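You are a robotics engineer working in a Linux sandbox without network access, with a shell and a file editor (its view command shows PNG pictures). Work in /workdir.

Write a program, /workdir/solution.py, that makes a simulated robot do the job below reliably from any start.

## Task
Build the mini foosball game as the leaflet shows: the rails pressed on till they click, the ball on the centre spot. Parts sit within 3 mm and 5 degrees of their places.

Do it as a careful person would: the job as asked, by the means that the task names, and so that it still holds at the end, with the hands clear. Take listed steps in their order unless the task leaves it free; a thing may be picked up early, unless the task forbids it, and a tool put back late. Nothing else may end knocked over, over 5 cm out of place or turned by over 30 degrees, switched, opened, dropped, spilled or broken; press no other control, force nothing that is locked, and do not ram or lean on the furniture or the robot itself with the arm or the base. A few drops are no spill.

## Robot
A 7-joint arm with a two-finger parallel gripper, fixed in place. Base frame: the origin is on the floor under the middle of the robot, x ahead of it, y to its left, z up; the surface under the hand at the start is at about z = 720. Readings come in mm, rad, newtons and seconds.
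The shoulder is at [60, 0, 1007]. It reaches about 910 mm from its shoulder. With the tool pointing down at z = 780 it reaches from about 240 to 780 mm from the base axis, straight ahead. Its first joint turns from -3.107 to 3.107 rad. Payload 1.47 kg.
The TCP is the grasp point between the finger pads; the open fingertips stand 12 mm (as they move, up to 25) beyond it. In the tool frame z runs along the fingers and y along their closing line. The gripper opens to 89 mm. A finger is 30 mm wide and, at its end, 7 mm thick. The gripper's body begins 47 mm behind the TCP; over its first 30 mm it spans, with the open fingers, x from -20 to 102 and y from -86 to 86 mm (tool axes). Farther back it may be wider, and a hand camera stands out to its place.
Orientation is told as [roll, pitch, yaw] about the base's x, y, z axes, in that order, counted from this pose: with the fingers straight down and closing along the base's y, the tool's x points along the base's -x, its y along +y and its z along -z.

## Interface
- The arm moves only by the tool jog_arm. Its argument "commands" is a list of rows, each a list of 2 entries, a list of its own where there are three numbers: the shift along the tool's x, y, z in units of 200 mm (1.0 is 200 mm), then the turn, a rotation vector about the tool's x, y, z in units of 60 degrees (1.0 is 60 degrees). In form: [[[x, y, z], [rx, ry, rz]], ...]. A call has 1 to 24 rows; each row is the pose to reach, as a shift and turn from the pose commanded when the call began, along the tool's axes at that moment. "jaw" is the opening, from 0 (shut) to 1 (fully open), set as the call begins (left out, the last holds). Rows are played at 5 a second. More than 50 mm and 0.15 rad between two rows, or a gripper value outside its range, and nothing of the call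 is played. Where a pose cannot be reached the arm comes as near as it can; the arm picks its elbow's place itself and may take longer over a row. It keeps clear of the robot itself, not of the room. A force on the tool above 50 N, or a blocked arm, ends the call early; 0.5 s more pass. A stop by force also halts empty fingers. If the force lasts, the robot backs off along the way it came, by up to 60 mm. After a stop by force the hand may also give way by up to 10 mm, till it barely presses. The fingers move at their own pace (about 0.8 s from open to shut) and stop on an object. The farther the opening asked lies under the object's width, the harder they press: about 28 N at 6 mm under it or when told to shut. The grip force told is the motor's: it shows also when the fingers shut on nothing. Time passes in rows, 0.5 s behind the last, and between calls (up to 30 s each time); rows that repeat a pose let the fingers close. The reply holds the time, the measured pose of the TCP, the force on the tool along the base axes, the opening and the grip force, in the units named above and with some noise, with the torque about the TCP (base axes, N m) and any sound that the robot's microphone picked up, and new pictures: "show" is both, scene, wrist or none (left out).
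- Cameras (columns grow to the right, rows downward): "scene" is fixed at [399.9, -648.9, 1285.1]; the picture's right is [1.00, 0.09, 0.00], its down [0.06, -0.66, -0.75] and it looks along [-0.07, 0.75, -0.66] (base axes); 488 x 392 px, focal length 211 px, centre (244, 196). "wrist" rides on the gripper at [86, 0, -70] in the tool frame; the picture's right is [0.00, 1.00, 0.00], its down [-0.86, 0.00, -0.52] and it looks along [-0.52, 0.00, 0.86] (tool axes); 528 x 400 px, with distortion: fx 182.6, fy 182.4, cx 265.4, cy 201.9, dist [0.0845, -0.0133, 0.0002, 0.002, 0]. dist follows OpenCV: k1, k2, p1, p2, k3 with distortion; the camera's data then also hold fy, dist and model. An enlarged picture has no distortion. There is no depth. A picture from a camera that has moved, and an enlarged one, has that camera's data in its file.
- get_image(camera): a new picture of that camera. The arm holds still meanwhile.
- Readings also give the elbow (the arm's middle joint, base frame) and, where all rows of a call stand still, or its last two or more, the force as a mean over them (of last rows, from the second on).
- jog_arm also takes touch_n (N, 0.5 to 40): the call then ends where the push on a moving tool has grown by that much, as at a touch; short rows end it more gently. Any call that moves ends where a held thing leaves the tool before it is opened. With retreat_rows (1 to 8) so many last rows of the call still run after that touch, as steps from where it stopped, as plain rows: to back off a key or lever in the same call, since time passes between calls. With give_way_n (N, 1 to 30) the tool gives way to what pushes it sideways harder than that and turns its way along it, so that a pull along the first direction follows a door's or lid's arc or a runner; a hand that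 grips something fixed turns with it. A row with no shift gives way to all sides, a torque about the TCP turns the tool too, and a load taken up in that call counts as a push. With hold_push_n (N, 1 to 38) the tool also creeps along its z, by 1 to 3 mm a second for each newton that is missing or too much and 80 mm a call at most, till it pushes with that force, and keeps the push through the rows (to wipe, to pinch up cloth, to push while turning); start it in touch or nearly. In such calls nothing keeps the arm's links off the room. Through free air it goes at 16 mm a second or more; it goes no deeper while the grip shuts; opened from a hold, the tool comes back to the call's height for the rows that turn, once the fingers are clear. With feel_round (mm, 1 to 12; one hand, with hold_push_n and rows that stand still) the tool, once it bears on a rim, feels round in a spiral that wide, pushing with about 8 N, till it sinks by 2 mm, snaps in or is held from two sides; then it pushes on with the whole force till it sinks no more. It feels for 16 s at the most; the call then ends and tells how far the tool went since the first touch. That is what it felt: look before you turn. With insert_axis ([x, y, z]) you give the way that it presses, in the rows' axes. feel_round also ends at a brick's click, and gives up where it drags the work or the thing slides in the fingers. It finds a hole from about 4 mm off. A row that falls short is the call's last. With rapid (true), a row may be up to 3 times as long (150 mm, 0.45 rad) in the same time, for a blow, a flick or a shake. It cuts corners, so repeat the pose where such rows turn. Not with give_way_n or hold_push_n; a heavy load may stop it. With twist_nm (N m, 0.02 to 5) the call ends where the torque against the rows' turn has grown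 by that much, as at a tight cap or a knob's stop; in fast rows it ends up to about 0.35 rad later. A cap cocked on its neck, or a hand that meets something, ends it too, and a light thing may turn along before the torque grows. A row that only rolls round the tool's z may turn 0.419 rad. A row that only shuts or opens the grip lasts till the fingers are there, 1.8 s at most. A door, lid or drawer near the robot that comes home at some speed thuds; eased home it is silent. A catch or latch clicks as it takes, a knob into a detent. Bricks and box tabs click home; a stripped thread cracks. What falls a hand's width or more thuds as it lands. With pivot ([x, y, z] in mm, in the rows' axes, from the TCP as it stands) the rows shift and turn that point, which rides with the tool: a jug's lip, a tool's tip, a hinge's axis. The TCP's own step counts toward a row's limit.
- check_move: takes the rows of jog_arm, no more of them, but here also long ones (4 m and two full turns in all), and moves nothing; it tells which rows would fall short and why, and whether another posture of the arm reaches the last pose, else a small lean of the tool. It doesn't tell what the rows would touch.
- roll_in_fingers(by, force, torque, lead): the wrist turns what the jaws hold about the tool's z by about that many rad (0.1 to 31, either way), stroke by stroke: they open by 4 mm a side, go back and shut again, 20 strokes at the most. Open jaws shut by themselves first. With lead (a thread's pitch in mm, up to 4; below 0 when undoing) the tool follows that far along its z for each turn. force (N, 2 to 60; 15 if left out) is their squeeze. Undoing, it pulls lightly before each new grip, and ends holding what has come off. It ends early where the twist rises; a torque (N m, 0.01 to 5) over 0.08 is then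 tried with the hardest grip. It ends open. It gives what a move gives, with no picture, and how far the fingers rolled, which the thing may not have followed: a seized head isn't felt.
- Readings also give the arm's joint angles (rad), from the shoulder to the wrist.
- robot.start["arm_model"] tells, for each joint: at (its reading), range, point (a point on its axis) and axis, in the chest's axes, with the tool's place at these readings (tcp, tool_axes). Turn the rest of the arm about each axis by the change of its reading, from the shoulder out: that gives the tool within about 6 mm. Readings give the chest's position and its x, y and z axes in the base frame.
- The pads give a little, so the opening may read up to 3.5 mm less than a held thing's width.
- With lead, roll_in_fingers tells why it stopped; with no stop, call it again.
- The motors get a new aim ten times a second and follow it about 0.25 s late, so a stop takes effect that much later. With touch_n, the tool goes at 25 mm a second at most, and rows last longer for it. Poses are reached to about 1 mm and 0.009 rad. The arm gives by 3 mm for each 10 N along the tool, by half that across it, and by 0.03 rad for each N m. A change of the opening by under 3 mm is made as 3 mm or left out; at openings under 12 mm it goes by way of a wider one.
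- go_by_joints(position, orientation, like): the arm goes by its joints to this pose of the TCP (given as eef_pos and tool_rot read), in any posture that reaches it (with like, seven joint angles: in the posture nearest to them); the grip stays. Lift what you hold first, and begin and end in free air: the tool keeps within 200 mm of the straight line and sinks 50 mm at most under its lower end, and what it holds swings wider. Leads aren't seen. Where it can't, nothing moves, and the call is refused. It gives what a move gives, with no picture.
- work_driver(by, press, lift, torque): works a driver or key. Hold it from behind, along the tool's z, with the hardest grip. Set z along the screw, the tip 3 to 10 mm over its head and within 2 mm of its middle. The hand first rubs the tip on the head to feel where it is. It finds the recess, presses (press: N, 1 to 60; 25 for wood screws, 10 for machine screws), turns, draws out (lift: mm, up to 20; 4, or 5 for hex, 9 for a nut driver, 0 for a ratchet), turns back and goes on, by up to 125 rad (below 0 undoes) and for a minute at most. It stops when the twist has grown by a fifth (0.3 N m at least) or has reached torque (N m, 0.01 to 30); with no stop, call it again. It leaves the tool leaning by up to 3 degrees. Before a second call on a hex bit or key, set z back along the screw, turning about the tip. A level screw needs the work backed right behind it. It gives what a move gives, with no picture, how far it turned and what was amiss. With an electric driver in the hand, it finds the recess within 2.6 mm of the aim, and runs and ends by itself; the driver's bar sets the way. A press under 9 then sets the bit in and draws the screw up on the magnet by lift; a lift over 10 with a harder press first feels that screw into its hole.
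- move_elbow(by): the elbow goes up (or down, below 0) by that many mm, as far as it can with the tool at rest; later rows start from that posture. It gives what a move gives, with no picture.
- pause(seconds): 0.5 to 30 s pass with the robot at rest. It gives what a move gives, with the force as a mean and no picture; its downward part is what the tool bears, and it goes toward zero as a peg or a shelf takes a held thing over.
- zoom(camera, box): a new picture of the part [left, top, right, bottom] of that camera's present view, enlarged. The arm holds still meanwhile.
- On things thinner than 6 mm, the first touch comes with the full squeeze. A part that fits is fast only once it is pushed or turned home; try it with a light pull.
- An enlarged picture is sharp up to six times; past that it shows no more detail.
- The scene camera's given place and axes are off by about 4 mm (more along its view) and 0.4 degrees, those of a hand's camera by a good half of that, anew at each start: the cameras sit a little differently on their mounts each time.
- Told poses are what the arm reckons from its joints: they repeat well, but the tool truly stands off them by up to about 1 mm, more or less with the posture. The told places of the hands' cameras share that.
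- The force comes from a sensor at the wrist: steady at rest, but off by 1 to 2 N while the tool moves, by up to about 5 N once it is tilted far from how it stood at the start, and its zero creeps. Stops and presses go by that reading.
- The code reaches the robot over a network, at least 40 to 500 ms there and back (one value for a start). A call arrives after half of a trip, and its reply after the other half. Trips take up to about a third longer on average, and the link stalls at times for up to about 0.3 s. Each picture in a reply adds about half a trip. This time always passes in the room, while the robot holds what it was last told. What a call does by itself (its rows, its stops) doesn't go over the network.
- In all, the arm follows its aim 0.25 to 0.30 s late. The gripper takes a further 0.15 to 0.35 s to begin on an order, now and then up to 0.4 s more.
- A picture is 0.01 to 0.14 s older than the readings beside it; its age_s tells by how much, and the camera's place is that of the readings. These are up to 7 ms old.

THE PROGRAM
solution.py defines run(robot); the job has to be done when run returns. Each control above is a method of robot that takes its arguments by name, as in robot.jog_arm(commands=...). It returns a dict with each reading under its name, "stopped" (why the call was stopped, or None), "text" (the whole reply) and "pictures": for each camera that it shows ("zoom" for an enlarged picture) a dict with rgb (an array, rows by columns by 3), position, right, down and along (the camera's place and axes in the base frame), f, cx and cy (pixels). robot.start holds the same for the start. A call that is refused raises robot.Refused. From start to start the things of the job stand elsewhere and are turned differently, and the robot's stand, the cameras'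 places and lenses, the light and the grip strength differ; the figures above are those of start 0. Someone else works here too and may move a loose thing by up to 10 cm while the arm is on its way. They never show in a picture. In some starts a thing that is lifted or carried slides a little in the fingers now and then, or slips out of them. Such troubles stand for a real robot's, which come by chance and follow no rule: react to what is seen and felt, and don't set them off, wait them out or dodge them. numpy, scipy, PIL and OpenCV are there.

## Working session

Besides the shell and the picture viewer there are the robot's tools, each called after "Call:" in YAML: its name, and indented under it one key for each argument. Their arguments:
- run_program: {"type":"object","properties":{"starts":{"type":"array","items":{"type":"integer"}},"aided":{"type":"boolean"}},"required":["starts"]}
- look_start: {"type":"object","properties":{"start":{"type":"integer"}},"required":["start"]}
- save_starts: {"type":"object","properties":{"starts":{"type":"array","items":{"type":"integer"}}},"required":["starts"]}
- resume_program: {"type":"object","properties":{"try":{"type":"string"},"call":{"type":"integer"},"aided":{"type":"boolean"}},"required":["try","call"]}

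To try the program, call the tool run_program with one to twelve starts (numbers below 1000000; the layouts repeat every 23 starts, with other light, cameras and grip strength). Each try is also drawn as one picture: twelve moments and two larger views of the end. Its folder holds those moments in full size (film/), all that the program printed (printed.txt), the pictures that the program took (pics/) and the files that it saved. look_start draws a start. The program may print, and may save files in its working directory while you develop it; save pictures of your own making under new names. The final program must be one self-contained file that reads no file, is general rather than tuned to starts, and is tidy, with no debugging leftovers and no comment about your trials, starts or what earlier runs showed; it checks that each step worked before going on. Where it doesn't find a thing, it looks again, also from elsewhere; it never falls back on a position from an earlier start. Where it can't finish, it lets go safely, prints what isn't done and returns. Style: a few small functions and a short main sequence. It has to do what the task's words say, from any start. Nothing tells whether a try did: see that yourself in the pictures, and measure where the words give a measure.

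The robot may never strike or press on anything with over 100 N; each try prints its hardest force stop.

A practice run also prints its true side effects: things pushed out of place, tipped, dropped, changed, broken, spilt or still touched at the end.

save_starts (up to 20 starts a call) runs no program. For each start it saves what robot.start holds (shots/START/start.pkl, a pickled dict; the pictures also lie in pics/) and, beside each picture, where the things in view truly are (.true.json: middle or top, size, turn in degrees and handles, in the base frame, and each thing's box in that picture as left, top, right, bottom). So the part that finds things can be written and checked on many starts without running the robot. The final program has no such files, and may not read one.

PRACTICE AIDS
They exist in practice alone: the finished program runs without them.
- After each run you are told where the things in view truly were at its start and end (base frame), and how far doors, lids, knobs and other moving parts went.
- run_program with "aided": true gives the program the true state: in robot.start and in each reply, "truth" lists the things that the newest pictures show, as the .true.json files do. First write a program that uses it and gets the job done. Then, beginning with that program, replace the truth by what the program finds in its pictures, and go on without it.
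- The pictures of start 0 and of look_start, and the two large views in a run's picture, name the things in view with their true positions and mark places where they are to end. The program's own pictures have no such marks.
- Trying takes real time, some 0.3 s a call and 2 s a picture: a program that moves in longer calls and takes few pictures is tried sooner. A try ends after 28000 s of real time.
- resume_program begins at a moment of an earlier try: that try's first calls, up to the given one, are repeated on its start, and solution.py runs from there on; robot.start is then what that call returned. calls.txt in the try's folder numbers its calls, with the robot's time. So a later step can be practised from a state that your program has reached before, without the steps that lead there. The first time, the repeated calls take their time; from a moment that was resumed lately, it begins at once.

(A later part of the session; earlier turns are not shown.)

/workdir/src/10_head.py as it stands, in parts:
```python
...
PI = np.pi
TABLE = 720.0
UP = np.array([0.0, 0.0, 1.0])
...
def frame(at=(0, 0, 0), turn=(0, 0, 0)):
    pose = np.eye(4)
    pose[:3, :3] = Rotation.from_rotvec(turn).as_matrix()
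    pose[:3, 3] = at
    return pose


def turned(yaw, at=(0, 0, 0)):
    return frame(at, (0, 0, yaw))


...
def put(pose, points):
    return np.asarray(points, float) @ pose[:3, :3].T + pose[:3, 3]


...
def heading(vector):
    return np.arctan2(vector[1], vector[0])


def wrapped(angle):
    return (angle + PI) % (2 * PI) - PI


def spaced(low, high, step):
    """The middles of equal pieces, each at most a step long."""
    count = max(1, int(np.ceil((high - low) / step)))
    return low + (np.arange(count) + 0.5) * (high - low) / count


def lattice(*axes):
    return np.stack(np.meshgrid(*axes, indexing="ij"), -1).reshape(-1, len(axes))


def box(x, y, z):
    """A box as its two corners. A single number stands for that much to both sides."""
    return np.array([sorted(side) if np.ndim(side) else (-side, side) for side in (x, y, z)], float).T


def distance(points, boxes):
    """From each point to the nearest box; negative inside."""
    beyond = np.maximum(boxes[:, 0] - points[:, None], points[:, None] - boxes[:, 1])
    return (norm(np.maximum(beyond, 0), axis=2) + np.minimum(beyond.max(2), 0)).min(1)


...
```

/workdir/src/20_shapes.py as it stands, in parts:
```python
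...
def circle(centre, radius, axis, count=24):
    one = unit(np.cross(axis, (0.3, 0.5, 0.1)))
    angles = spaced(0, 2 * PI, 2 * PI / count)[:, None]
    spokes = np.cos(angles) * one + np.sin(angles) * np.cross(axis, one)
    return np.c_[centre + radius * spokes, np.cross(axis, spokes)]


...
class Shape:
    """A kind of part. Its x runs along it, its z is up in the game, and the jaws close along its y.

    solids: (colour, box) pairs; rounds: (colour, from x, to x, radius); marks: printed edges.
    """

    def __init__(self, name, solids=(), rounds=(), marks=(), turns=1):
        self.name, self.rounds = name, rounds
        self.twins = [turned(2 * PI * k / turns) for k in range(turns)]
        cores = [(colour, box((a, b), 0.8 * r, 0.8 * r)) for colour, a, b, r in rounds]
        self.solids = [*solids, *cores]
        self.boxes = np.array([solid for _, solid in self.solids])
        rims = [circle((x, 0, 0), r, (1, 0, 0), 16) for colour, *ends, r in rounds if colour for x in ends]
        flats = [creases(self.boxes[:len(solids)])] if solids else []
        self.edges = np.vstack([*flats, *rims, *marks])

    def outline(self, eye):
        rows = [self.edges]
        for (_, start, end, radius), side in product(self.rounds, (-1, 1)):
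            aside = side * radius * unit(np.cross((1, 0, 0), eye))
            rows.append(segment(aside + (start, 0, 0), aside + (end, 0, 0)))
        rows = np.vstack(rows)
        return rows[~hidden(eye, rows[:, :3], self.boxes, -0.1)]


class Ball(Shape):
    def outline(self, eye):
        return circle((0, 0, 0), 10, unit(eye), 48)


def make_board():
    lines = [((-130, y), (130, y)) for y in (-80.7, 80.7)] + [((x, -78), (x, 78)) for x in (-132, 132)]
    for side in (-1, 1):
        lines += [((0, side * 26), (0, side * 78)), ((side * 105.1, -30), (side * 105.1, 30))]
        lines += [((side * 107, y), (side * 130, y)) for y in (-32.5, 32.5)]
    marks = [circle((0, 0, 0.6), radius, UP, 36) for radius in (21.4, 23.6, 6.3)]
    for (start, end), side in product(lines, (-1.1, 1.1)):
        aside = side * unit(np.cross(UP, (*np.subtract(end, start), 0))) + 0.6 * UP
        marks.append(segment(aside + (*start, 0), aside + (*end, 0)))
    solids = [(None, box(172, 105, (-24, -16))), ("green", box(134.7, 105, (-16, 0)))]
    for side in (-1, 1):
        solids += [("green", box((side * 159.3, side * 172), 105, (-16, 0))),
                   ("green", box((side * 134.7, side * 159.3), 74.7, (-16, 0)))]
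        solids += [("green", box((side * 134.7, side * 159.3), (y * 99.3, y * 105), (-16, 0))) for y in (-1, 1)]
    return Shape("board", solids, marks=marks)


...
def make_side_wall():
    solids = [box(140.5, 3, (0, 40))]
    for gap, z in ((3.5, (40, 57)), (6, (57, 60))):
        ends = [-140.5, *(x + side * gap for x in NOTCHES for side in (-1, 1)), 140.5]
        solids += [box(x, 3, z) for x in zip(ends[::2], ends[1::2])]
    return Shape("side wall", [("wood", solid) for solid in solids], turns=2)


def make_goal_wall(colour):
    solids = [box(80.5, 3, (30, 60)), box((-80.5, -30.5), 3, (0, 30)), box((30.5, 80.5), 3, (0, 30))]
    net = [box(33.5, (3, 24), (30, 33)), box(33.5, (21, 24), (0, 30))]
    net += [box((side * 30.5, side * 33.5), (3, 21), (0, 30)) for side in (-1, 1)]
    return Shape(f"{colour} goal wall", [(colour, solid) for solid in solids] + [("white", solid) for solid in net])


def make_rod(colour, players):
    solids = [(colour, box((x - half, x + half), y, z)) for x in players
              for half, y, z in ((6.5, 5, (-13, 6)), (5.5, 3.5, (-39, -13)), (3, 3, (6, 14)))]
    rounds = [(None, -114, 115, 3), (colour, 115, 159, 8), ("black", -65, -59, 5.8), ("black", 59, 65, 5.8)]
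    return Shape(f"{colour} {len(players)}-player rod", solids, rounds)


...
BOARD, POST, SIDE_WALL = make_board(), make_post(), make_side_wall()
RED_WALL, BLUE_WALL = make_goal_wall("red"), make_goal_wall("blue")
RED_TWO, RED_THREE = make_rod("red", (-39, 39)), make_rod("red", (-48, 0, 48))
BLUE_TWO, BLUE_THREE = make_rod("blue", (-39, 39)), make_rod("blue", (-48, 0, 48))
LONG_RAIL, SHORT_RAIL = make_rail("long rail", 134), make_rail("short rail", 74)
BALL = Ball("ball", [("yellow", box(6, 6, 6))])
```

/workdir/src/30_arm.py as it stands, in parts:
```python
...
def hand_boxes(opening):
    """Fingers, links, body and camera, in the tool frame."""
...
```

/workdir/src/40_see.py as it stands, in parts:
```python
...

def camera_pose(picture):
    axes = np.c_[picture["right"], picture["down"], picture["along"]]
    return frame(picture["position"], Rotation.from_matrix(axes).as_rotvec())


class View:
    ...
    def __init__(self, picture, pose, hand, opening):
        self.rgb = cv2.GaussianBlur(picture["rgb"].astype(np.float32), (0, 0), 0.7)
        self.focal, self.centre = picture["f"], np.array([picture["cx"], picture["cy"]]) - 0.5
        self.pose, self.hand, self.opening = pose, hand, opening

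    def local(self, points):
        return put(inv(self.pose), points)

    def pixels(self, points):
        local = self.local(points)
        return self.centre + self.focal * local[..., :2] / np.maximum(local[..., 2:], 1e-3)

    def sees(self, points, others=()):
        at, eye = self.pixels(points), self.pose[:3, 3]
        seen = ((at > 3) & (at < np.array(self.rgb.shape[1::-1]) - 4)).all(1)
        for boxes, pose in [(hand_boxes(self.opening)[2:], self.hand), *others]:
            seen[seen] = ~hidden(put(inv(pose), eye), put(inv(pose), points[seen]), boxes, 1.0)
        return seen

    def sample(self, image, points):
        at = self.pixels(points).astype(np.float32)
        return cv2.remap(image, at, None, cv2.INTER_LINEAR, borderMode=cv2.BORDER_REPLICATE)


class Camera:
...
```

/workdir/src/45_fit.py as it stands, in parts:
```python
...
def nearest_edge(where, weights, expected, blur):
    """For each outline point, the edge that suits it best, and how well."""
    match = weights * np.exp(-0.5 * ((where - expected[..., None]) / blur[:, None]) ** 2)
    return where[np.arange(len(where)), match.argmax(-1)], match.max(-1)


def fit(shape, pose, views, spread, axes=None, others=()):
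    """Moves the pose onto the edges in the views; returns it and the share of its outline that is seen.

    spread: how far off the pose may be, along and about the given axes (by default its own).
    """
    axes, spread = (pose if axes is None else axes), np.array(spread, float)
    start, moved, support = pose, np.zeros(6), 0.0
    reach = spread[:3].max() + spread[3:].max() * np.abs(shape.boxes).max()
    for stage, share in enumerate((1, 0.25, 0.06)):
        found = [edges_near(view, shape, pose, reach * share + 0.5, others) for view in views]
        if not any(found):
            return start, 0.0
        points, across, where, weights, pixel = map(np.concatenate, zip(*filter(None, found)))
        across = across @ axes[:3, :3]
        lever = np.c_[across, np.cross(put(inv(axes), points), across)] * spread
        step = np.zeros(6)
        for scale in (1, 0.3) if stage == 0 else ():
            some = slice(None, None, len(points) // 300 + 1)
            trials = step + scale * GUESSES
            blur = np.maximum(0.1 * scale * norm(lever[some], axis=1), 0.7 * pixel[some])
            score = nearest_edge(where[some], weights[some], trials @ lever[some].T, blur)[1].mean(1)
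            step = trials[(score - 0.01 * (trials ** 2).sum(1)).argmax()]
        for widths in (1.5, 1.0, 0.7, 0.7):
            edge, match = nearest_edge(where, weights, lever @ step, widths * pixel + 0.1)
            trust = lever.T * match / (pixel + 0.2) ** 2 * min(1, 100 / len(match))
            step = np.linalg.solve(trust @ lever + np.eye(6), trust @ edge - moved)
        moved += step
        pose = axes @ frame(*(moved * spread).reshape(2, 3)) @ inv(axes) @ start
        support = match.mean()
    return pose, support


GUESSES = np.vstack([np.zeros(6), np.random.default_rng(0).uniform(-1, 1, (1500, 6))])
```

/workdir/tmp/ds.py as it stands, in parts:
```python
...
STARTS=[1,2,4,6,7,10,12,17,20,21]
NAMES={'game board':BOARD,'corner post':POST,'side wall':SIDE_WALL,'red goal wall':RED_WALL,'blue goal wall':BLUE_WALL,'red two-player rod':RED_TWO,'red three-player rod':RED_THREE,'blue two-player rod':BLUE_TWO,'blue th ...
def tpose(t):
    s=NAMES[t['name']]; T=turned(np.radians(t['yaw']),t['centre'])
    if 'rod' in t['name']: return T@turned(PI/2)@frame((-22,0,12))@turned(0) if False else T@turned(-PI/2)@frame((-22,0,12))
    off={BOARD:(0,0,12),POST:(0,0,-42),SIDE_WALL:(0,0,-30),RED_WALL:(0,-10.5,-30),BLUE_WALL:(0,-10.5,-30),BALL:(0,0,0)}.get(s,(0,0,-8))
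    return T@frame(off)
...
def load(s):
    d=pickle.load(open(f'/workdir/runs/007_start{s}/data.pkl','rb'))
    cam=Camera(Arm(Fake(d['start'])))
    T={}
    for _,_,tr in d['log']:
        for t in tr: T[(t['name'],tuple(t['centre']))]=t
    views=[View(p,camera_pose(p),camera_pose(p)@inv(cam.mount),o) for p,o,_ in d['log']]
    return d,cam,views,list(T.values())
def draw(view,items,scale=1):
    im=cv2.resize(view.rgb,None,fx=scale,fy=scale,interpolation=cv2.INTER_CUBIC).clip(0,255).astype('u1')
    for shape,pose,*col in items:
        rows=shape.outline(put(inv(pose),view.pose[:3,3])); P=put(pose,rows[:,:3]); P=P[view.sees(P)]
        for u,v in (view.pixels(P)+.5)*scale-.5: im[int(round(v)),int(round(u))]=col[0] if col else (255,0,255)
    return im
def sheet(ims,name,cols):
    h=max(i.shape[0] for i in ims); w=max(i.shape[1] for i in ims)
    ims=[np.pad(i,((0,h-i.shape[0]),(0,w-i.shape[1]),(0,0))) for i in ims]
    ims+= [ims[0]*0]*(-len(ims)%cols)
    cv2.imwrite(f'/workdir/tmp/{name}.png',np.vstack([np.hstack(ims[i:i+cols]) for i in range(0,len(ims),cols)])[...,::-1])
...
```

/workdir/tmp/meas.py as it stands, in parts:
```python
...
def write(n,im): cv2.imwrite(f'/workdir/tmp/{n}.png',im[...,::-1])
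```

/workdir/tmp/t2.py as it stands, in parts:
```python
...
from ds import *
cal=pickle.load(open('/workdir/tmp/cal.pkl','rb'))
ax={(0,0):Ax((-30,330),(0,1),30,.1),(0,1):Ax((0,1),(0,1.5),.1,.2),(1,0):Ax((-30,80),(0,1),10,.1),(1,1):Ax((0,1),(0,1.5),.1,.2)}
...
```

View /workdir/tmp/o.png

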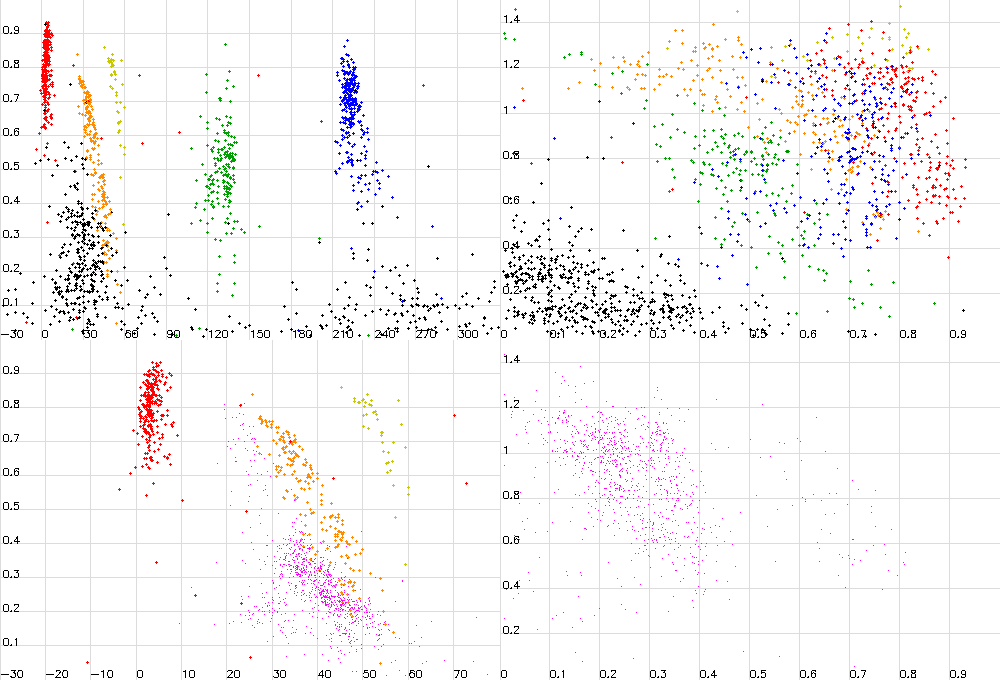

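```bash
cd /workdir && python3 - <<'EOF'
p='/workdir/src/40_see.py'; s=open(p).read()
s=s.replace('''def camera_pose(picture):''','''HUES = {"red": (3, 12, 0.45), "wood": (40, 15, 0.4), "yellow": (55, 10, 0.5), "green": (125, 30, 0.28),
        "blue": (222, 25, 0.35)}


def ramp(values, middle, width):
    return np.clip(0.5 + (values - middle) / width, 0, 1)


def camera_pose(picture):''')
s=s.replace('''        self.pose, self.hand, self.opening = pose, hand, opening
''','''        self.pose, self.hand, self.opening = pose, hand, opening
        self.maps = {}

    def colour(self, name):
        """For each pixel: how much it has this colour, and whether the fingers leave it free."""
        if name not in self.maps:
            hue, saturation, value = cv2.split(cv2.cvtColor(self.rgb, cv2.COLOR_RGB2HSV))
            if name == "black":
                share = ramp(-value * (1 + saturation) / max(np.percentile(value, 75), 150), -0.62, 0.25)
            else:
                middle, width, least = HUES[name]
                share = ramp(-abs((hue - middle + 180) % 360 - 180), -width, 6) * ramp(saturation, least, 0.15)
                share *= ramp(value, 45, 30)
            free = np.ones_like(share)
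            for solid in hand_boxes(self.opening)[2:]:
                corners = self.pixels(put(self.hand, lattice(*solid.T))).clip(-5000, 5000)
                cv2.fillConvexPoly(free, cv2.convexHull(corners.astype(np.int32)), 0)
            free = cv2.erode(free, np.ones((7, 7)), borderValue=0)
            self.maps[name] = np.dstack([share * free, free])
        return self.maps[name]
''')
s=s.replace('''cv2.INTER_LINEAR, borderMode=cv2.BORDER_REPLICATE)''','''cv2.INTER_LINEAR, borderMode=cv2.BORDER_REPLICATE)''')
open(p,'w').write(s)
p='/workdir/src/20_shapes.py'; s=open(p).read()
s=s.replace('''    solids: (colour, box) pairs; rounds: (colour, from x, to x, radius); marks: printed edges.
    """

    def __init__(self, name, solids=(), rounds=(), marks=(), turns=1):
        self.name, self.rounds = name, rounds
''','''    solids: (colour, box) pairs; rounds: (colour, from x, to x, radius); marks: printed edges;
    rests: the ways it may lie, as (height over the table, roll, pitch).
    """

    def __init__(self, name, solids=(), rounds=(), marks=(), turns=1, rests=((0, 0, 0),)):
        self.name, self.rounds = name, rounds
        self.rests = [frame((0, 0, TABLE + height), (roll, pitch, 0)) for height, roll, pitch in rests]
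''')
s=s.replace('''    return Shape("board", solids, marks=marks)''','''    solids += [(colour, box((side * 107, side * 130), 31, (-1, 0))) for side, colour in ((-1, "red"), (1, "blue"))]
    return Shape("board", solids, marks=marks, rests=[(24, 0, 0)])''')
s=s.replace('''for solid in solids], turns=2)


def make_goal''','''for solid in solids], turns=2, rests=[(4, 0, 0)])


def make_goal''')
s=s.replace('''+ [("white", solid) for solid in net])''','''+ [(None, solid) for solid in net])''')
s=s.replace('''-player rod", solids, rounds)''','''-player rod", solids, rounds,
                 rests=[(50, 0, 0), (39, 0, 0), *((48, 0, pitch) for pitch in (-0.3, -0.15, 0.15, 0.3))])''')
s=s.replace('''("black", -65, -59, 5.8), ("black", 59, 65, 5.8)]''','''(None, -65, -59, 5.8), (None, 59, 65, 5.8)]''')
s=s.replace('''for colour, *ends, r in rounds if colour for x in ends]''','''for _, *ends, r in rounds for x in ends]''')
s=s.replace('''Ball("ball", [("yellow", box(6, 6, 6))])''','''Ball("ball", [("yellow", box(6, 6, 6))], rests=[(12, 0, 0)])''')
s=s.replace('''        self.edges = np.vstack([*flats, *rims, *marks])
''','''        self.edges = np.vstack([*flats, *rims, *marks])
        self.size = norm(self.edges[:, :3], axis=1).max()
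        self.probes = self.make_probes()

    def make_probes(self):
        """Groups of (colour, sign, points): the colour is due inside the part, and not just beside it."""
        random, probes = np.random.default_rng(0), []
        around = random.uniform(self.boxes[:, 0].min(0) - 12, self.boxes[:, 1].max(0) + 12, (4000, 3))
        for colour in sorted({colour for colour, _ in self.solids if colour}):
            own = np.array([solid for name, solid in self.solids if name == colour])
            sizes = np.prod(own[:, 1] - own[:, 0], axis=1)
            chosen = own[random.choice(len(own), 60, p=sizes / sizes.sum())]
            inside = chosen[:, 0] + random.uniform(0.15, 0.85, (60, 3)) * (chosen[:, 1] - chosen[:, 0])
            beside = around[abs(distance(around, own) - 9) < 3][:60]
            probes += [(colour, 1, inside), (colour, -1, beside)]
        return probes
''')
open(p,'w').write(s)
p='/workdir/src/45_fit.py'; s=open(p).read()
s=s.replace("np.abs(shape.boxes).max()","shape.size")
open(p,'w').write(s)
EOF
cat > src/50_find.py <<'EOF'
# ---------------------------------------------------------------- finding by colour

def filled(views, colour, points):
    """How well the views agree that the colour is at these points (an array of rows by columns)."""
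    shown, seen = np.moveaxis(sum(view.sample(view.colour(colour), points) for view in views), -1, 0)
    return (shown / (seen + 0.2)) ** 2


def contrast(shape, pose, views):
    """Near 1 where the part's colours fill its place and stop at its bounds."""
    return 2 * np.mean([sign * filled(views, colour, put(pose, points)[None]).mean()
                        for colour, sign, points in shape.probes])


def same_place(shape, one, other, within):
    corners = lattice(*np.c_[shape.boxes[:, 0].min(0), shape.boxes[:, 1].max(0)])
    return any(norm(put(one @ twin, corners) - put(other, corners), axis=1).max() < within for twin in shape.twins)


class Area:
    """A piece of the table as some views show it, in layers of cells."""

    def __init__(self, views, middle, half, cell=3.0):
        self.views, self.cell, self.layers = views, cell, {}
        self.middle = turned(heading(middle[:3, 0]), (*middle[:2, 3], 0))
        self.margin = int(215 / cell)
        axes = [np.arange(-count, count + 1) * cell for count in (np.array(half) / cell).astype(int) + self.margin]
        self.cells = put(self.middle, lattice(*axes, [0])).reshape(len(axes[0]), -1, 3)

    def layer(self, colour, height):
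        height = max(TABLE + 1, 5 * round(height / 5))
        if (colour, height) not in self.layers:
            self.layers[colour, height] = filled(self.views, colour, self.cells + height * UP)
        return self.layers[colour, height]

    def window(self, image, offset=(0, 0)):
        row, column = self.margin + np.round(np.divide(offset[:2], self.cell)).astype(int)
        return image[row:, column:][:image.shape[0] - 2 * self.margin, :image.shape[1] - 2 * self.margin]

    def guesses(self, shape, rest):
        """The best (score, pose) for each turn of the part, and the next best ones elsewhere."""
        probes = [(sign / len(points), self.layer(colour, point[2]), point)
                  for colour, sign, points in shape.probes for point in put(rest, points)]
        span = 2 * PI / (len(shape.twins) if rest[2, 2] > 0.99 else 1)
        reach = max(norm(point[:2]) for *_, point in probes)
        for yaw in spaced(0, span, 2 * self.cell / reach):
            turn, score = turned(yaw), np.zeros(self.window(self.cells).shape[:2], np.float32)
            for weight, layer, point in probes:
                cv2.scaleAdd(self.window(layer, turn[:3, :3] @ point), weight, score, score)
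            for _ in range(6):
                _, best, _, (column, row) = cv2.minMaxLoc(score)
                cv2.circle(score, (column, row), int(18 / self.cell), -1, -1)
                yield best, frame(self.window(self.cells)[row, column]) @ frame(-self.middle[:3, 3]) @ self.middle \
                    @ turn @ rest

    def find(self, shape, count=1, taken=()):
        """The poses of up to that many such parts, leaving out places that other parts take."""
        def free(pose, others):
            points = put(pose, shape.probes[0][2])
            return all(np.mean(distance(put(inv(place), points), boxes) < 3) < 0.2 for boxes, place in others)

        guesses = sorted((guess for rest in shape.rests for guess in self.guesses(shape, rest)), key=lambda g: -g[0])
        tried, rated = [], []
        for score, pose in guesses:
            if len(tried) >= 3 + 2 * count or score < 0.15:
                break
            if free(pose, taken) and not any(same_place(shape, pose, other, 18) for other in tried):
                tried.append(pose)
                pose, support = fit(shape, pose, self.views, shape.play(2 * self.cell), level(pose), taken)
                rated.append((support * contrast(shape, pose, self.views), pose, score, support))
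        found = []
        self.debug = sorted(rated, key=lambda entry: -entry[0])
        for rating, pose, *_ in sorted(rated, key=lambda entry: -entry[0]):
            if rating > 0.1 and free(pose, [(shape.boxes, other) for other in found]):
                found.append(pose)
        return found[:count]
EOF
python3 - <<'EOF'
p='/workdir/src/20_shapes.py'; s=open(p).read()
s=s.replace('''    def outline(self, eye):
        rows = [self.edges]''','''    def play(self, shift):
        """The spread of a pose on the table; a rod may also lie aslant, and roll."""
        turn = shift / np.ptp(self.edges[:, 0]) * 1.5
        return (shift, shift, shift, 0.1, 1.5 * turn, turn) if self.rounds else (shift, shift, 0, 0, 0, turn)

    def outline(self, eye):
        rows = [self.edges]''')
open(p,'w').write(s)
p='/workdir/src/10_head.py'; s=open(p).read()
s=s.replace('''def wrapped(''','''def level(pose):
    """The upright axes at a pose."""
    return turned(heading(pose[:3, 0]), pose[:3, 3])


def wrapped(''')
open(p,'w').write(s)
EOF
cat > tmp/t3.py <<'EOF'
import sys,time; sys.path.insert(0,'/workdir/tmp')
from ds import *
cal=pickle.load(open('/workdir/tmp/cal.pkl','rb'))
ims=[]
for s in [int(a) for a in sys.argv[1:]] or STARTS:
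    d,cam,views,T=load(s); X,B=cal[s]
    for v in views: v.pose=v.pose@X
    t0=time.time()
    near=-np.sign(B[:3,1]@(B[:3,3]-cam.arm.shoulder))
    A=Area(views[5:15],B@frame((0,near*70,0)),(680,290))
    taken=[(BOARD.boxes,B)]; items=[]
    print('==',s)
    for sh,n in ((SIDE_WALL,2),(RED_WALL,1),(BLUE_WALL,1),(RED_THREE,1),(BLUE_THREE,1),(RED_TWO,1),(BLUE_TWO,1),(LONG_RAIL,2),(SHORT_RAIL,2),(POST,4),(BALL,1)):
        F=A.find(sh,n,taken); taken+=[(sh.boxes,p) for p in F]; items+=[(sh,p) for p in F]
        tr=[t for t in T if t['name'] in NAMES and NAMES[t['name']] is sh]
        miss=[t for t in tr if not any(same_place(sh,p,tpose(t),8) or (sh is BALL and norm(p[:3,3]-t['centre'])<5) for p in F)]
        print(f'{sh.name[:11]:11}',len(F),'MISS' if miss or len(F)<n else '  ',' '.join(f"{'*' if any(p is f for f in F) else ''}{r:.2f}({sc:.2f},{su:.2f})" for r,p,sc,su in A.debug[:n+3]))
    print('t',time.time()-t0)
    ims+=[draw(views[i],items) for i in (6,8,12)]
sheet(ims,'o',3)
EOF
python3 tmp/t3.py 7 4 10
```

```text
== 7
side wall   2    *0.31(0.50,0.61) *0.27(0.46,0.60) 0.19(0.46,0.40) 0.19(0.45,0.41) 0.18(0.48,0.37)
red goal wa 1    *0.52(0.74,0.67) 0.42(0.75,0.54) 0.32(0.67,0.42) 0.26(0.65,0.37)
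blue goal w 1    *0.43(0.64,0.66) 0.37(0.70,0.52) 0.21(0.63,0.33) 0.19(0.54,0.34)
red 3-playe 1    *0.40(0.70,0.55) 0.31(0.52,0.48) 0.22(0.50,0.51) 0.20(0.45,0.45)
blue 3-play 1    *0.35(0.56,0.57) 0.28(0.40,0.50) 0.23(0.42,0.51) 0.16(0.37,0.40)
red 2-playe 1    *0.42(0.76,0.53) 0.22(0.43,0.42) 0.22(0.42,0.49) 0.20(0.53,0.36)
blue 2-play 1    *0.41(0.67,0.57) 0.21(0.41,0.52) 0.21(0.36,0.41) 0.10(0.40,0.24)
long rail   2 MISS *0.36(0.45,0.80) 0.28(0.48,0.61) 0.27(0.46,0.56) *0.24(0.50,0.45) 0.24(0.49,0.45)
short rail  1 MISS *0.47(0.65,0.64) 0.37(0.65,0.53) 0.37(0.55,0.53) 0.30(0.47,0.49) 0.30(0.57,0.46)
corner post 4 MISS *0.38(0.61,0.59) *0.37(0.55,0.61) *0.32(0.55,0.57) *0.12(0.44,0.28) 0.12(0.42,0.34) 0.10(0.47,0.26) 0.09(0.42,0.25)
ball        1    *0.43(0.74,0.68) 0.39(0.69,0.68)
t 33.65897297859192
== 4
side wall   1 MISS *0.29(0.50,0.57) 0.21(0.46,0.46) 0.20(0.51,0.38) 0.18(0.48,0.37) 0.17(0.49,0.34)
red goal wa 1    *0.49(0.74,0.66) 0.37(0.71,0.52) 0.26(0.61,0.37) 0.25(0.60,0.36)
blue goal w 1    *0.49(0.69,0.66) 0.38(0.72,0.49) 0.23(0.58,0.34) 0.21(0.61,0.31)
red 3-playe 1    *0.41(0.73,0.56) 0.27(0.63,0.44) 0.26(0.55,0.42) 0.25(0.47,0.51)
blue 3-play 1    *0.33(0.57,0.57) 0.20(0.39,0.49) 0.18(0.42,0.43) 0.15(0.36,0.40)
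red 2-playe 1    *0.42(0.78,0.53) 0.29(0.46,0.43) 0.21(0.44,0.48) 0.16(0.42,0.36)
blue 2-play 1 MISS *0.19(0.30,0.43) 0.04(0.29,0.15) 0.02(0.30,0.20) 0.02(0.30,0.17)
long rail   2 MISS *0.21(0.43,0.73) 0.18(0.45,0.56) *0.14(0.47,0.44) 0.14(0.46,0.46) 0.14(0.47,0.45)
short rail  2 MISS *0.17(0.50,0.49) 0.17(0.51,0.47) *0.13(0.38,0.31) 0.09(0.38,0.23) 0.07(0.40,0.15)
corner post 4 MISS *0.37(0.65,0.58) *0.24(0.60,0.40) *0.23(0.76,0.33) *0.22(0.61,0.37) 0.09(0.38,0.26) 0.09(0.42,0.22) 0.09(0.35,0.31)
ball        1    *0.49(0.78,0.66) 0.48(0.80,0.66)
t 29.483762741088867
== 10
side wall   1 MISS *0.36(0.51,0.68) 0.25(0.47,0.53) 0.25(0.53,0.46) 0.23(0.55,0.42) 0.22(0.52,0.41)
red goal wa 1    *0.57(0.72,0.75) 0.51(0.64,0.67) 0.44(0.75,0.57) 0.26(0.64,0.39)
blue goal w 1    *0.53(0.68,0.74) 0.41(0.73,0.54) 0.28(0.56,0.43) 0.27(0.59,0.40)
red 3-playe 1    *0.47(0.83,0.58) 0.36(0.59,0.46) 0.31(0.59,0.54) 0.29(0.54,0.51)
blue 3-play 1    *0.41(0.68,0.57) 0.29(0.49,0.46) 0.28(0.53,0.53) 0.19(0.46,0.42)
red 2-playe 1    *0.46(0.75,0.61) 0.44(0.56,0.57) 0.41(0.50,0.56) 0.28(0.50,0.57)
blue 2-play 1    *0.43(0.78,0.56) 0.25(0.47,0.51) 0.22(0.47,0.42) 0.10(0.45,0.22)
long rail   2 MISS *0.43(0.56,0.78) 0.39(0.62,0.63) 0.38(0.57,0.65) 0.37(0.60,0.60) 0.35(0.58,0.56)
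short rail  2 MISS *0.24(0.51,0.47) *0.22(0.48,0.52) 0.21(0.44,0.42) 0.09(0.41,0.26) 0.09(0.42,0.23)
corner post 4    *0.52(0.75,0.68) *0.47(0.67,0.69) *0.43(0.63,0.66) *0.42(0.62,0.66) 0.14(0.51,0.31) 0.12(0.44,0.33) 0.11(0.44,0.24)
ball        1    *0.50(0.83,0.66) 0.48(0.82,0.66)
t 29.91299557685852
```

```bash
cd /workdir && cat > tmp/t4.py <<'EOF'
import sys,time; sys.path.insert(0,'/workdir/tmp')
from ds import *
cal=pickle.load(open('/workdir/tmp/cal.pkl','rb'))
ims=[]
for s in [int(a) for a in sys.argv[1:]] or STARTS:
    d,cam,views,T=load(s); X,B=cal[s]
    for v in views: v.pose=v.pose@X
    near=-np.sign(B[:3,1]@(B[:3,3]-cam.arm.shoulder))
    A=Area(views[5:15],B@frame((0,near*70,0)),(680,290))
    for c,z in (('black',730),('black',770),('wood',760)):
        im=(A.window(A.layer(c,z)).T*255).clip(0,255).astype('u1'); ims.append(np.dstack([im]*3))
sheet(ims,'o',3)
EOF
python3 tmp/t4.py 4 7 10 2
```

```text
(no output)
```

View /workdir/tmp/o.png

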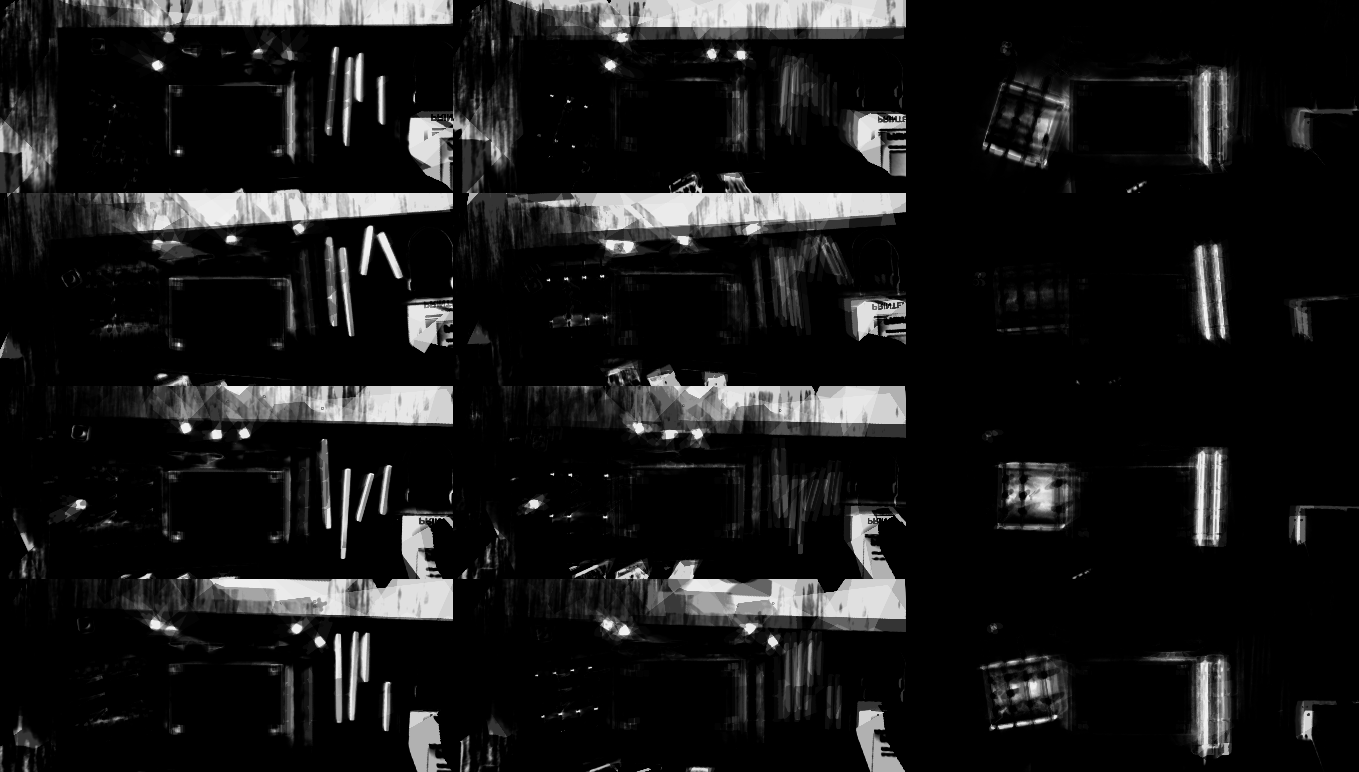

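```bash
cd /workdir && python3 - <<'EOF'
p='/workdir/src/20_shapes.py'; s=open(p).read()
a=s.index("        self.probes = self.make_probes()"); b=s.index("    def play(")
s=s[:a]+'''
    def probes(self, rest):
        """Groups of (colour, sign, points) for a way to lie: just inside and just beside each colour."""
        random, probes = np.random.default_rng(0), []
        ways = np.tile([(1, 0, 0), (-1, 0, 0), (0, 1, 0), (0, -1, 0)], (10, 1)) @ rest[:3, :3]
        for colour in sorted({colour for colour, _ in self.solids if colour}):
            own = np.array([solid for name, solid in self.solids if name == colour])
            sizes = np.prod(own[:, 1] - own[:, 0], axis=1)
            pairs = []
            for way, (low, high) in zip(ways, own[random.choice(len(own), len(ways), p=sizes / sizes.sum())]):
                ray = low + random.uniform(0.25, 0.75, 3) * (high - low) + np.arange(-3, 400)[:, None] * way
                gaps = distance(ray, own)
                out = np.argmax(gaps > 7)
                pairs.append((ray[np.flatnonzero(gaps[:out] < 0)[-1] - 3], ray[out]))
            probes += [(colour, sign, np.array(points)) for sign, points in zip((1, -1), zip(*pairs))]
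        return probes

'''+s[b:]
s=s.replace('''        self.size = norm(self.edges[:, :3], axis=1).max()
''','''        self.size = norm(self.edges[:, :3], axis=1).max()
        self.corners = lattice(*np.c_[self.boxes[:, 0].min(0), self.boxes[:, 1].max(0)])
        self.filling = np.vstack([lattice(*(spaced(*side, 9) for side in solid.T)) for solid in self.boxes])
''')
open(p,'w').write(s)
p='/workdir/src/45_fit.py'; s=open(p).read()
a=s.index("        for scale in (1, 0.3) if"); b=s.index("        for widths in")
s=s[:a]+'''        step = best_step(lever, where, weights, pixel) if stage == 0 else np.zeros(6)
'''+s[b:]
s=s.replace("        step = np.zeros(6)\n","",1)
s=s.replace('''def fit(''','''def best_step(lever, where, weights, pixel):
    """Searches the whole spread for the step that lays most of the outline on edges."""
    def best(trials, blur, some=slice(None)):
        blur = np.maximum(blur * norm(lever[some], axis=1), 0.8 * pixel[some])
        score = nearest_edge(where[some], weights[some], trials @ lever[some].T, blur)[1].mean(1)
        return trials[(score - 0.003 * (trials ** 2).sum(1)).argmax()]

    scatter = np.vstack([np.zeros(6), np.random.default_rng(0).uniform(-1, 1, (1200, 6))])
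    some = slice(None, None, len(lever) // 250 + 1)
    step = best(best(scatter, 0.1, some) + 0.3 * scatter, 0.03, some)
    for axis in np.eye(6)[lever.any(0)]:
        step = best(step + (np.linspace(-1, 1, 41)[:, None] - step) * axis, 0.03)
    return step


def fit(''')
s=s.replace('''

GUESSES = np.vstack([np.zeros(6), np.random.default_rng(0).uniform(-1, 1, (1500, 6))])
''','\n')
open(p,'w').write(s)
EOF
cat > src/50_find.py <<'EOF'
# ---------------------------------------------------------------- finding by colour

def filled(views, colour, points):
    """How well the views agree that the colour is at these points (an array of rows by columns)."""
    shown, seen = np.moveaxis(sum(view.sample(view.colour(colour), points) for view in views), -1, 0)
    return (shown / (seen + 0.1)) ** 2


def contrast(shape, pose, views):
    """Near 1 where the part's colours fill its place and stop at its bounds."""
    return 2 * np.mean([sign * filled(views, colour, put(pose, points)[None]).mean()
                        for colour, sign, points in shape.probes(inv(level(pose)) @ pose)])


def apart(shape, one, other):
    """How far the part's corners lie from each other in two poses."""
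    return min(norm(put(one @ twin, shape.corners) - put(other, shape.corners), axis=1).max()
               for twin in shape.twins)


def overlaps(shape, pose, others):
    """How many of the others, given as (boxes, pose), take up the part's place."""
    points = put(pose, shape.filling)
    return sum(np.mean(distance(put(inv(place), points), boxes) < 2) > 0.15 for boxes, place in others)


class Area:
    """A piece of the table as some views show it, in layers of cells."""

    def __init__(self, views, middle, half, cell=3.0):
        self.views, self.cell, self.layers = views, cell, {}
        self.yaw, self.margin = heading(middle[:3, 0]), int(215 / cell)
        axes = [np.arange(-count, count + 1) * cell for count in (np.array(half) / cell).astype(int) + self.margin]
        self.cells = put(turned(self.yaw, (*middle[:2, 3], 0)), lattice(*axes, [0])).reshape(len(axes[0]), -1, 3)

    def layer(self, colour, height):
        height = max(TABLE + 1, 5 * round(height / 5))
        if (colour, height) not in self.layers:
            self.layers[colour, height] = filled(self.views, colour, self.cells + height * UP)
        return self.layers[colour, height]

    def window(self, image, offset=(0, 0)):
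        row, column = (self.margin + round(value / self.cell) for value in offset[:2])
        return image[row:, column:][:image.shape[0] - 2 * self.margin, :image.shape[1] - 2 * self.margin]

    def guesses(self, shape, rest):
        """Rows of (score, x, y, yaw): for each turn of the part, where its colours suit best."""
        probes = [(sign, self.layer(colour, point[2]), point)
                  for colour, sign, points in shape.probes(rest) for point in put(rest, points)]
        span = 2 * PI / (len(shape.twins) if rest[2, 2] > 0.99 else 1)
        for yaw in spaced(0, span, 2 * self.cell / max(norm(point[:2]) for *_, point in probes)):
            turn, score = turned(yaw)[:3, :3], np.zeros(self.window(self.cells).shape[:2], np.float32)
            for sign, layer, point in probes:
                cv2.scaleAdd(self.window(layer, turn @ point), 2 * sign / len(probes), score, score)
            peaks = (score > 0.2) & (score == cv2.dilate(score, np.ones((9, 9))))
            yield np.c_[score[peaks], self.window(self.cells)[peaks][:, :2], np.full(peaks.sum(), self.yaw + yaw)]

    def find(self, shape, count=1, taken=(), rests=None):
        """The poses of up to that many such parts, leaving out places that other parts take."""
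        guesses = [(*row, rest) for rest in rests or shape.rests for rows in self.guesses(shape, rest) for row in rows]
        tried, rated, found = [], [], []
        for score, x, y, yaw, rest in sorted(guesses, key=lambda guess: -guess[0])[:1500]:
            pose = turned(yaw, (x, y, 0)) @ rest
            if any(apart(shape, pose, other) < 25 for _, other in tried) or overlaps(shape, pose, taken) \
                    or overlaps(shape, pose, tried) > 1:
                continue
            tried.append((shape.boxes, pose))
            pose, support = fit(shape, pose, self.views, shape.play(2.5 * self.cell), level(pose), taken)
            rated.append((support * contrast(shape, pose, self.views), pose, score, support))
            if len(tried) > 1 + 2 * count:
                break
        self.debug = sorted(rated, key=lambda entry: -entry[0])
        for rating, pose, *_ in sorted(rated, key=lambda entry: -entry[0]):
            if rating > 0.1 and not overlaps(shape, pose, [(shape.boxes, other) for other in found]):
                found.append(pose)
        return found[:count]
EOF
sed -i 's/same_place(sh,p,tpose(t),8)/apart(sh,p,tpose(t))<8/' tmp/t3.py
python3 - <<'EOF'
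s=open('/workdir/tmp/t3.py').read()
a=s.index("        print(f'{sh.name"); b=s.index("    print('t'")
s=s[:a]+'''        ok=[r for r,p,*_ in A.debug if any(p is f for f in F)]; rest=[r for r,p,*_ in A.debug if not any(p is f for f in F)]
        other=[r for r,p,*_ in A.debug if not overlaps(sh,p,[(sh.boxes,f) for f in F])]
        print(f"{sh.name[:6]}{'!MISS' if miss or len(F)<n else ''} {min(ok+[9]):.2f}/{max(rest+[0]):.2f}/{max(other+[0]):.2f}",end='; ')
'''+s[b:]
s=s.replace("print('==',s)","print('==',s,end=' ')").replace("print('t',time.time()-t0)","print('t',round(time.time()-t0))")
open('/workdir/tmp/t3.py','w').write(s)
EOF
export OMP_NUM_THREADS=1; (python3 tmp/t3.py 1 2 4 6 7 > tmp/a.txt &  python3 tmp/t3.py 10 12 17 20 21 > tmp/b.txt; wait); cat tmp/a.txt tmp/b.txt
```

```text
== 1 side w 0.12/0.06/0.03; red go 0.49/0.38/0.10; blue g 0.50/0.36/0.08; red 3- 0.54/0.29/0.13; blue 3 0.51/0.25/0.14; red 2- 0.48/0.11/0.06; blue 2 0.49/0.16/0.09; long r 0.47/0.30/0.30; short  0.31/0.23/0.09; corner 0.19/0.06/0.06; ball 0.50/0.00/0.00; t 25
== 2 side w!MISS 0.27/0.08/0.08; red go 0.42/0.31/0.09; blue g 0.42/0.28/0.07; red 3- 0.42/0.33/0.13; blue 3 0.38/0.36/0.07; red 2- 0.42/0.38/0.01; blue 2 0.43/0.06/0.06; long r 0.48/0.20/0.17; short  0.37/0.12/0.12; corner!MISS 0.18/0.09/0.09; ball 0.66/0.00/0.00; t 25
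== 4 side w!MISS 0.31/0.09/0.06; red go 0.46/0.38/0.09; blue g 0.47/0.32/0.04; red 3- 0.42/0.38/0.20; blue 3 0.40/0.17/0.17; red 2- 0.46/0.07/0.04; blue 2!MISS 0.28/0.07/0.07; long r 0.23/0.13/0.13; short  0.31/0.09/0.09; corner!MISS 0.23/0.05/0.05; ball 0.57/0.00/0.00; t 25
== 6 side w 0.13/0.13/0.03; red go 0.48/0.36/0.07; blue g 0.57/0.39/0.08; red 3- 0.51/0.50/0.11; blue 3 0.49/0.26/0.09; red 2- 0.44/0.18/0.18; blue 2 0.47/0.13/0.10; long r 0.33/0.27/0.27; short  0.39/0.14/0.14; corner!MISS 0.15/0.10/0.10; ball 0.65/0.00/0.00; t 23
== 7 side w 0.31/0.08/0.04; red go 0.48/0.40/0.08; blue g 0.39/0.31/0.07; red 3- 0.40/0.20/0.14; blue 3 0.43/0.14/0.14; red 2- 0.45/0.15/0.04; blue 2 0.49/0.10/0.00; long r 0.37/0.26/0.26; short  0.59/0.17/0.14; corner!MISS 0.19/0.06/0.06; ball 0.48/0.00/0.00; t 24
== 10 side w 0.22/0.06/0.06; red go 0.55/0.40/0.09; blue g 0.54/0.38/0.06; red 3- 0.53/0.29/0.12; blue 3 0.47/0.24/0.15; red 2- 0.47/0.36/0.00; blue 2 0.50/0.06/0.06; long r 0.40/0.22/0.21; short  0.53/0.15/0.13; corner 0.38/0.09/0.09; ball 0.56/0.00/0.00; t 24
== 12 side w!MISS 0.20/0.06/0.06; red go 0.52/0.39/0.08; blue g 0.56/0.41/0.09; red 3- 0.46/0.44/0.11; blue 3 0.56/0.34/0.14; red 2- 0.47/0.09/0.01; blue 2 0.51/0.17/0.01; long r 0.43/0.24/0.20; short  0.46/0.19/0.14; corner 0.38/0.09/0.09; ball 0.52/0.00/0.00; t 25
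== 17 side w!MISS 0.25/0.10/0.05; red go 0.55/0.42/0.04; blue g 0.46/0.36/0.08; red 3- 0.43/0.25/0.12; blue 3 0.47/0.23/0.15; red 2- 0.45/0.37/0.22; blue 2 0.51/0.07/0.07; long r!MISS 0.23/0.20/0.20; short  0.17/0.17/0.17; corner 0.35/0.13/0.13; ball 0.31/0.00/0.00; t 23
== 20 side w!MISS 0.17/0.09/0.09; red go 0.49/0.37/0.06; blue g 0.55/0.40/0.07; red 3-!MISS 0.43/0.32/0.12; blue 3 0.51/0.28/0.14; red 2- 0.46/0.09/0.00; blue 2 0.47/0.07/0.06; long r 0.33/0.27/0.21; short  0.45/0.13/0.13; corner!MISS 0.24/0.14/0.14; ball 0.70/0.00/0.00; t 23
== 21 side w 0.26/0.14/0.04; red go 0.57/0.44/0.10; blue g 0.53/0.40/0.08; red 3- 0.47/0.46/0.16; blue 3 0.53/0.23/0.13; red 2- 0.51/0.23/0.23; blue 2 0.51/0.08/0.08; long r 0.33/0.27/0.27; short  0.33/0.18/0.13; corner!MISS 0.23/0.07/0.07; ball 0.40/0.00/0.00; t 23
```

```bash
cd /workdir && cat > tmp/t5.py <<'EOF'
import sys,time; sys.path.insert(0,'/workdir/tmp')
from ds import *
cal=pickle.load(open('/workdir/tmp/cal.pkl','rb'))
sh=eval(sys.argv[1]); n=int(sys.argv[2]); ims=[]
for s in [int(a) for a in sys.argv[3:]] or STARTS:
    d,cam,views,T=load(s); X,B=cal[s]
    for v in views: v.pose=v.pose@X
    near=-np.sign(B[:3,1]@(B[:3,3]-cam.arm.shoulder))
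    A=Area(views[5:15],B@frame((0,near*70,0)),(680,290))
    taken=[(BOARD.boxes,B)]+[(NAMES[t['name']].boxes,tpose(t)) for t in T if 'goal' in t['name'] and sh is POST]
    F=A.find(sh,n,taken)
    tr=[tpose(t) for t in T if NAMES[t['name']] is sh]
    print(s,' '.join(f"{'*' if any(p is f for f in F) else ''}{r:.2f}({sc:.2f},{su:.2f},d{min(apart(sh,p,t) for t in tr):.0f})" for r,p,sc,su in A.debug[:n+2]))
    bad=[t for t in tr if not any(apart(sh,p,t)<8 for p in F)]
    for t in bad[:1]:
        p,q=fit(sh,t,A.views,sh.play(3),level(t),taken); print('   true',round(q,2),round(contrast(sh,p,A.views),2))
        vs=sorted(A.views,key=lambda v:norm(v.pose[:2,3]-t[:2,3]))[:3]
        for v in vs:
            im=draw(v,[(sh,p) for p in F],2); u,w=(v.pixels(put(t,[0,0,30]))*2).astype(int)
            ims.append(np.pad(im,((200,200),(200,200),(0,0)))[max(w+50,0):w+350,max(u,0):u+400])
if ims: sheet(ims,'o',3)
EOF
python3 tmp/t5.py POST 4 2 4 7 21
```

```text
2 *0.41(0.81,0.53,d1) *0.26(0.61,0.43,d4) *0.25(0.68,0.39,d7) *0.18(0.57,0.32,d10) 0.09(0.32,0.40,d456) 0.07(0.33,0.27,d405)
   true 0.49 0.56
4 *0.45(0.76,0.60,d1) *0.38(0.68,0.58,d1) *0.36(0.68,0.55,d2) *0.23(0.64,0.38,d12) 0.05(0.33,0.28,d503) 0.04(0.39,0.24,d483)
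   true 0.58 0.64
7 *0.34(0.59,0.61,d3) *0.27(0.52,0.57,d2) *0.22(0.44,0.53,d2) *0.20(0.62,0.35,d12) 0.06(0.32,0.30,d426) 0.03(0.34,0.20,d413)
   true 0.59 0.61
21 *0.51(0.76,0.70,d2) *0.45(0.67,0.66,d3) *0.41(0.63,0.69,d3) *0.23(0.70,0.41,d9) 0.08(0.34,0.30,d415) 0.06(0.40,0.22,d384)
   true 0.68 0.69
```

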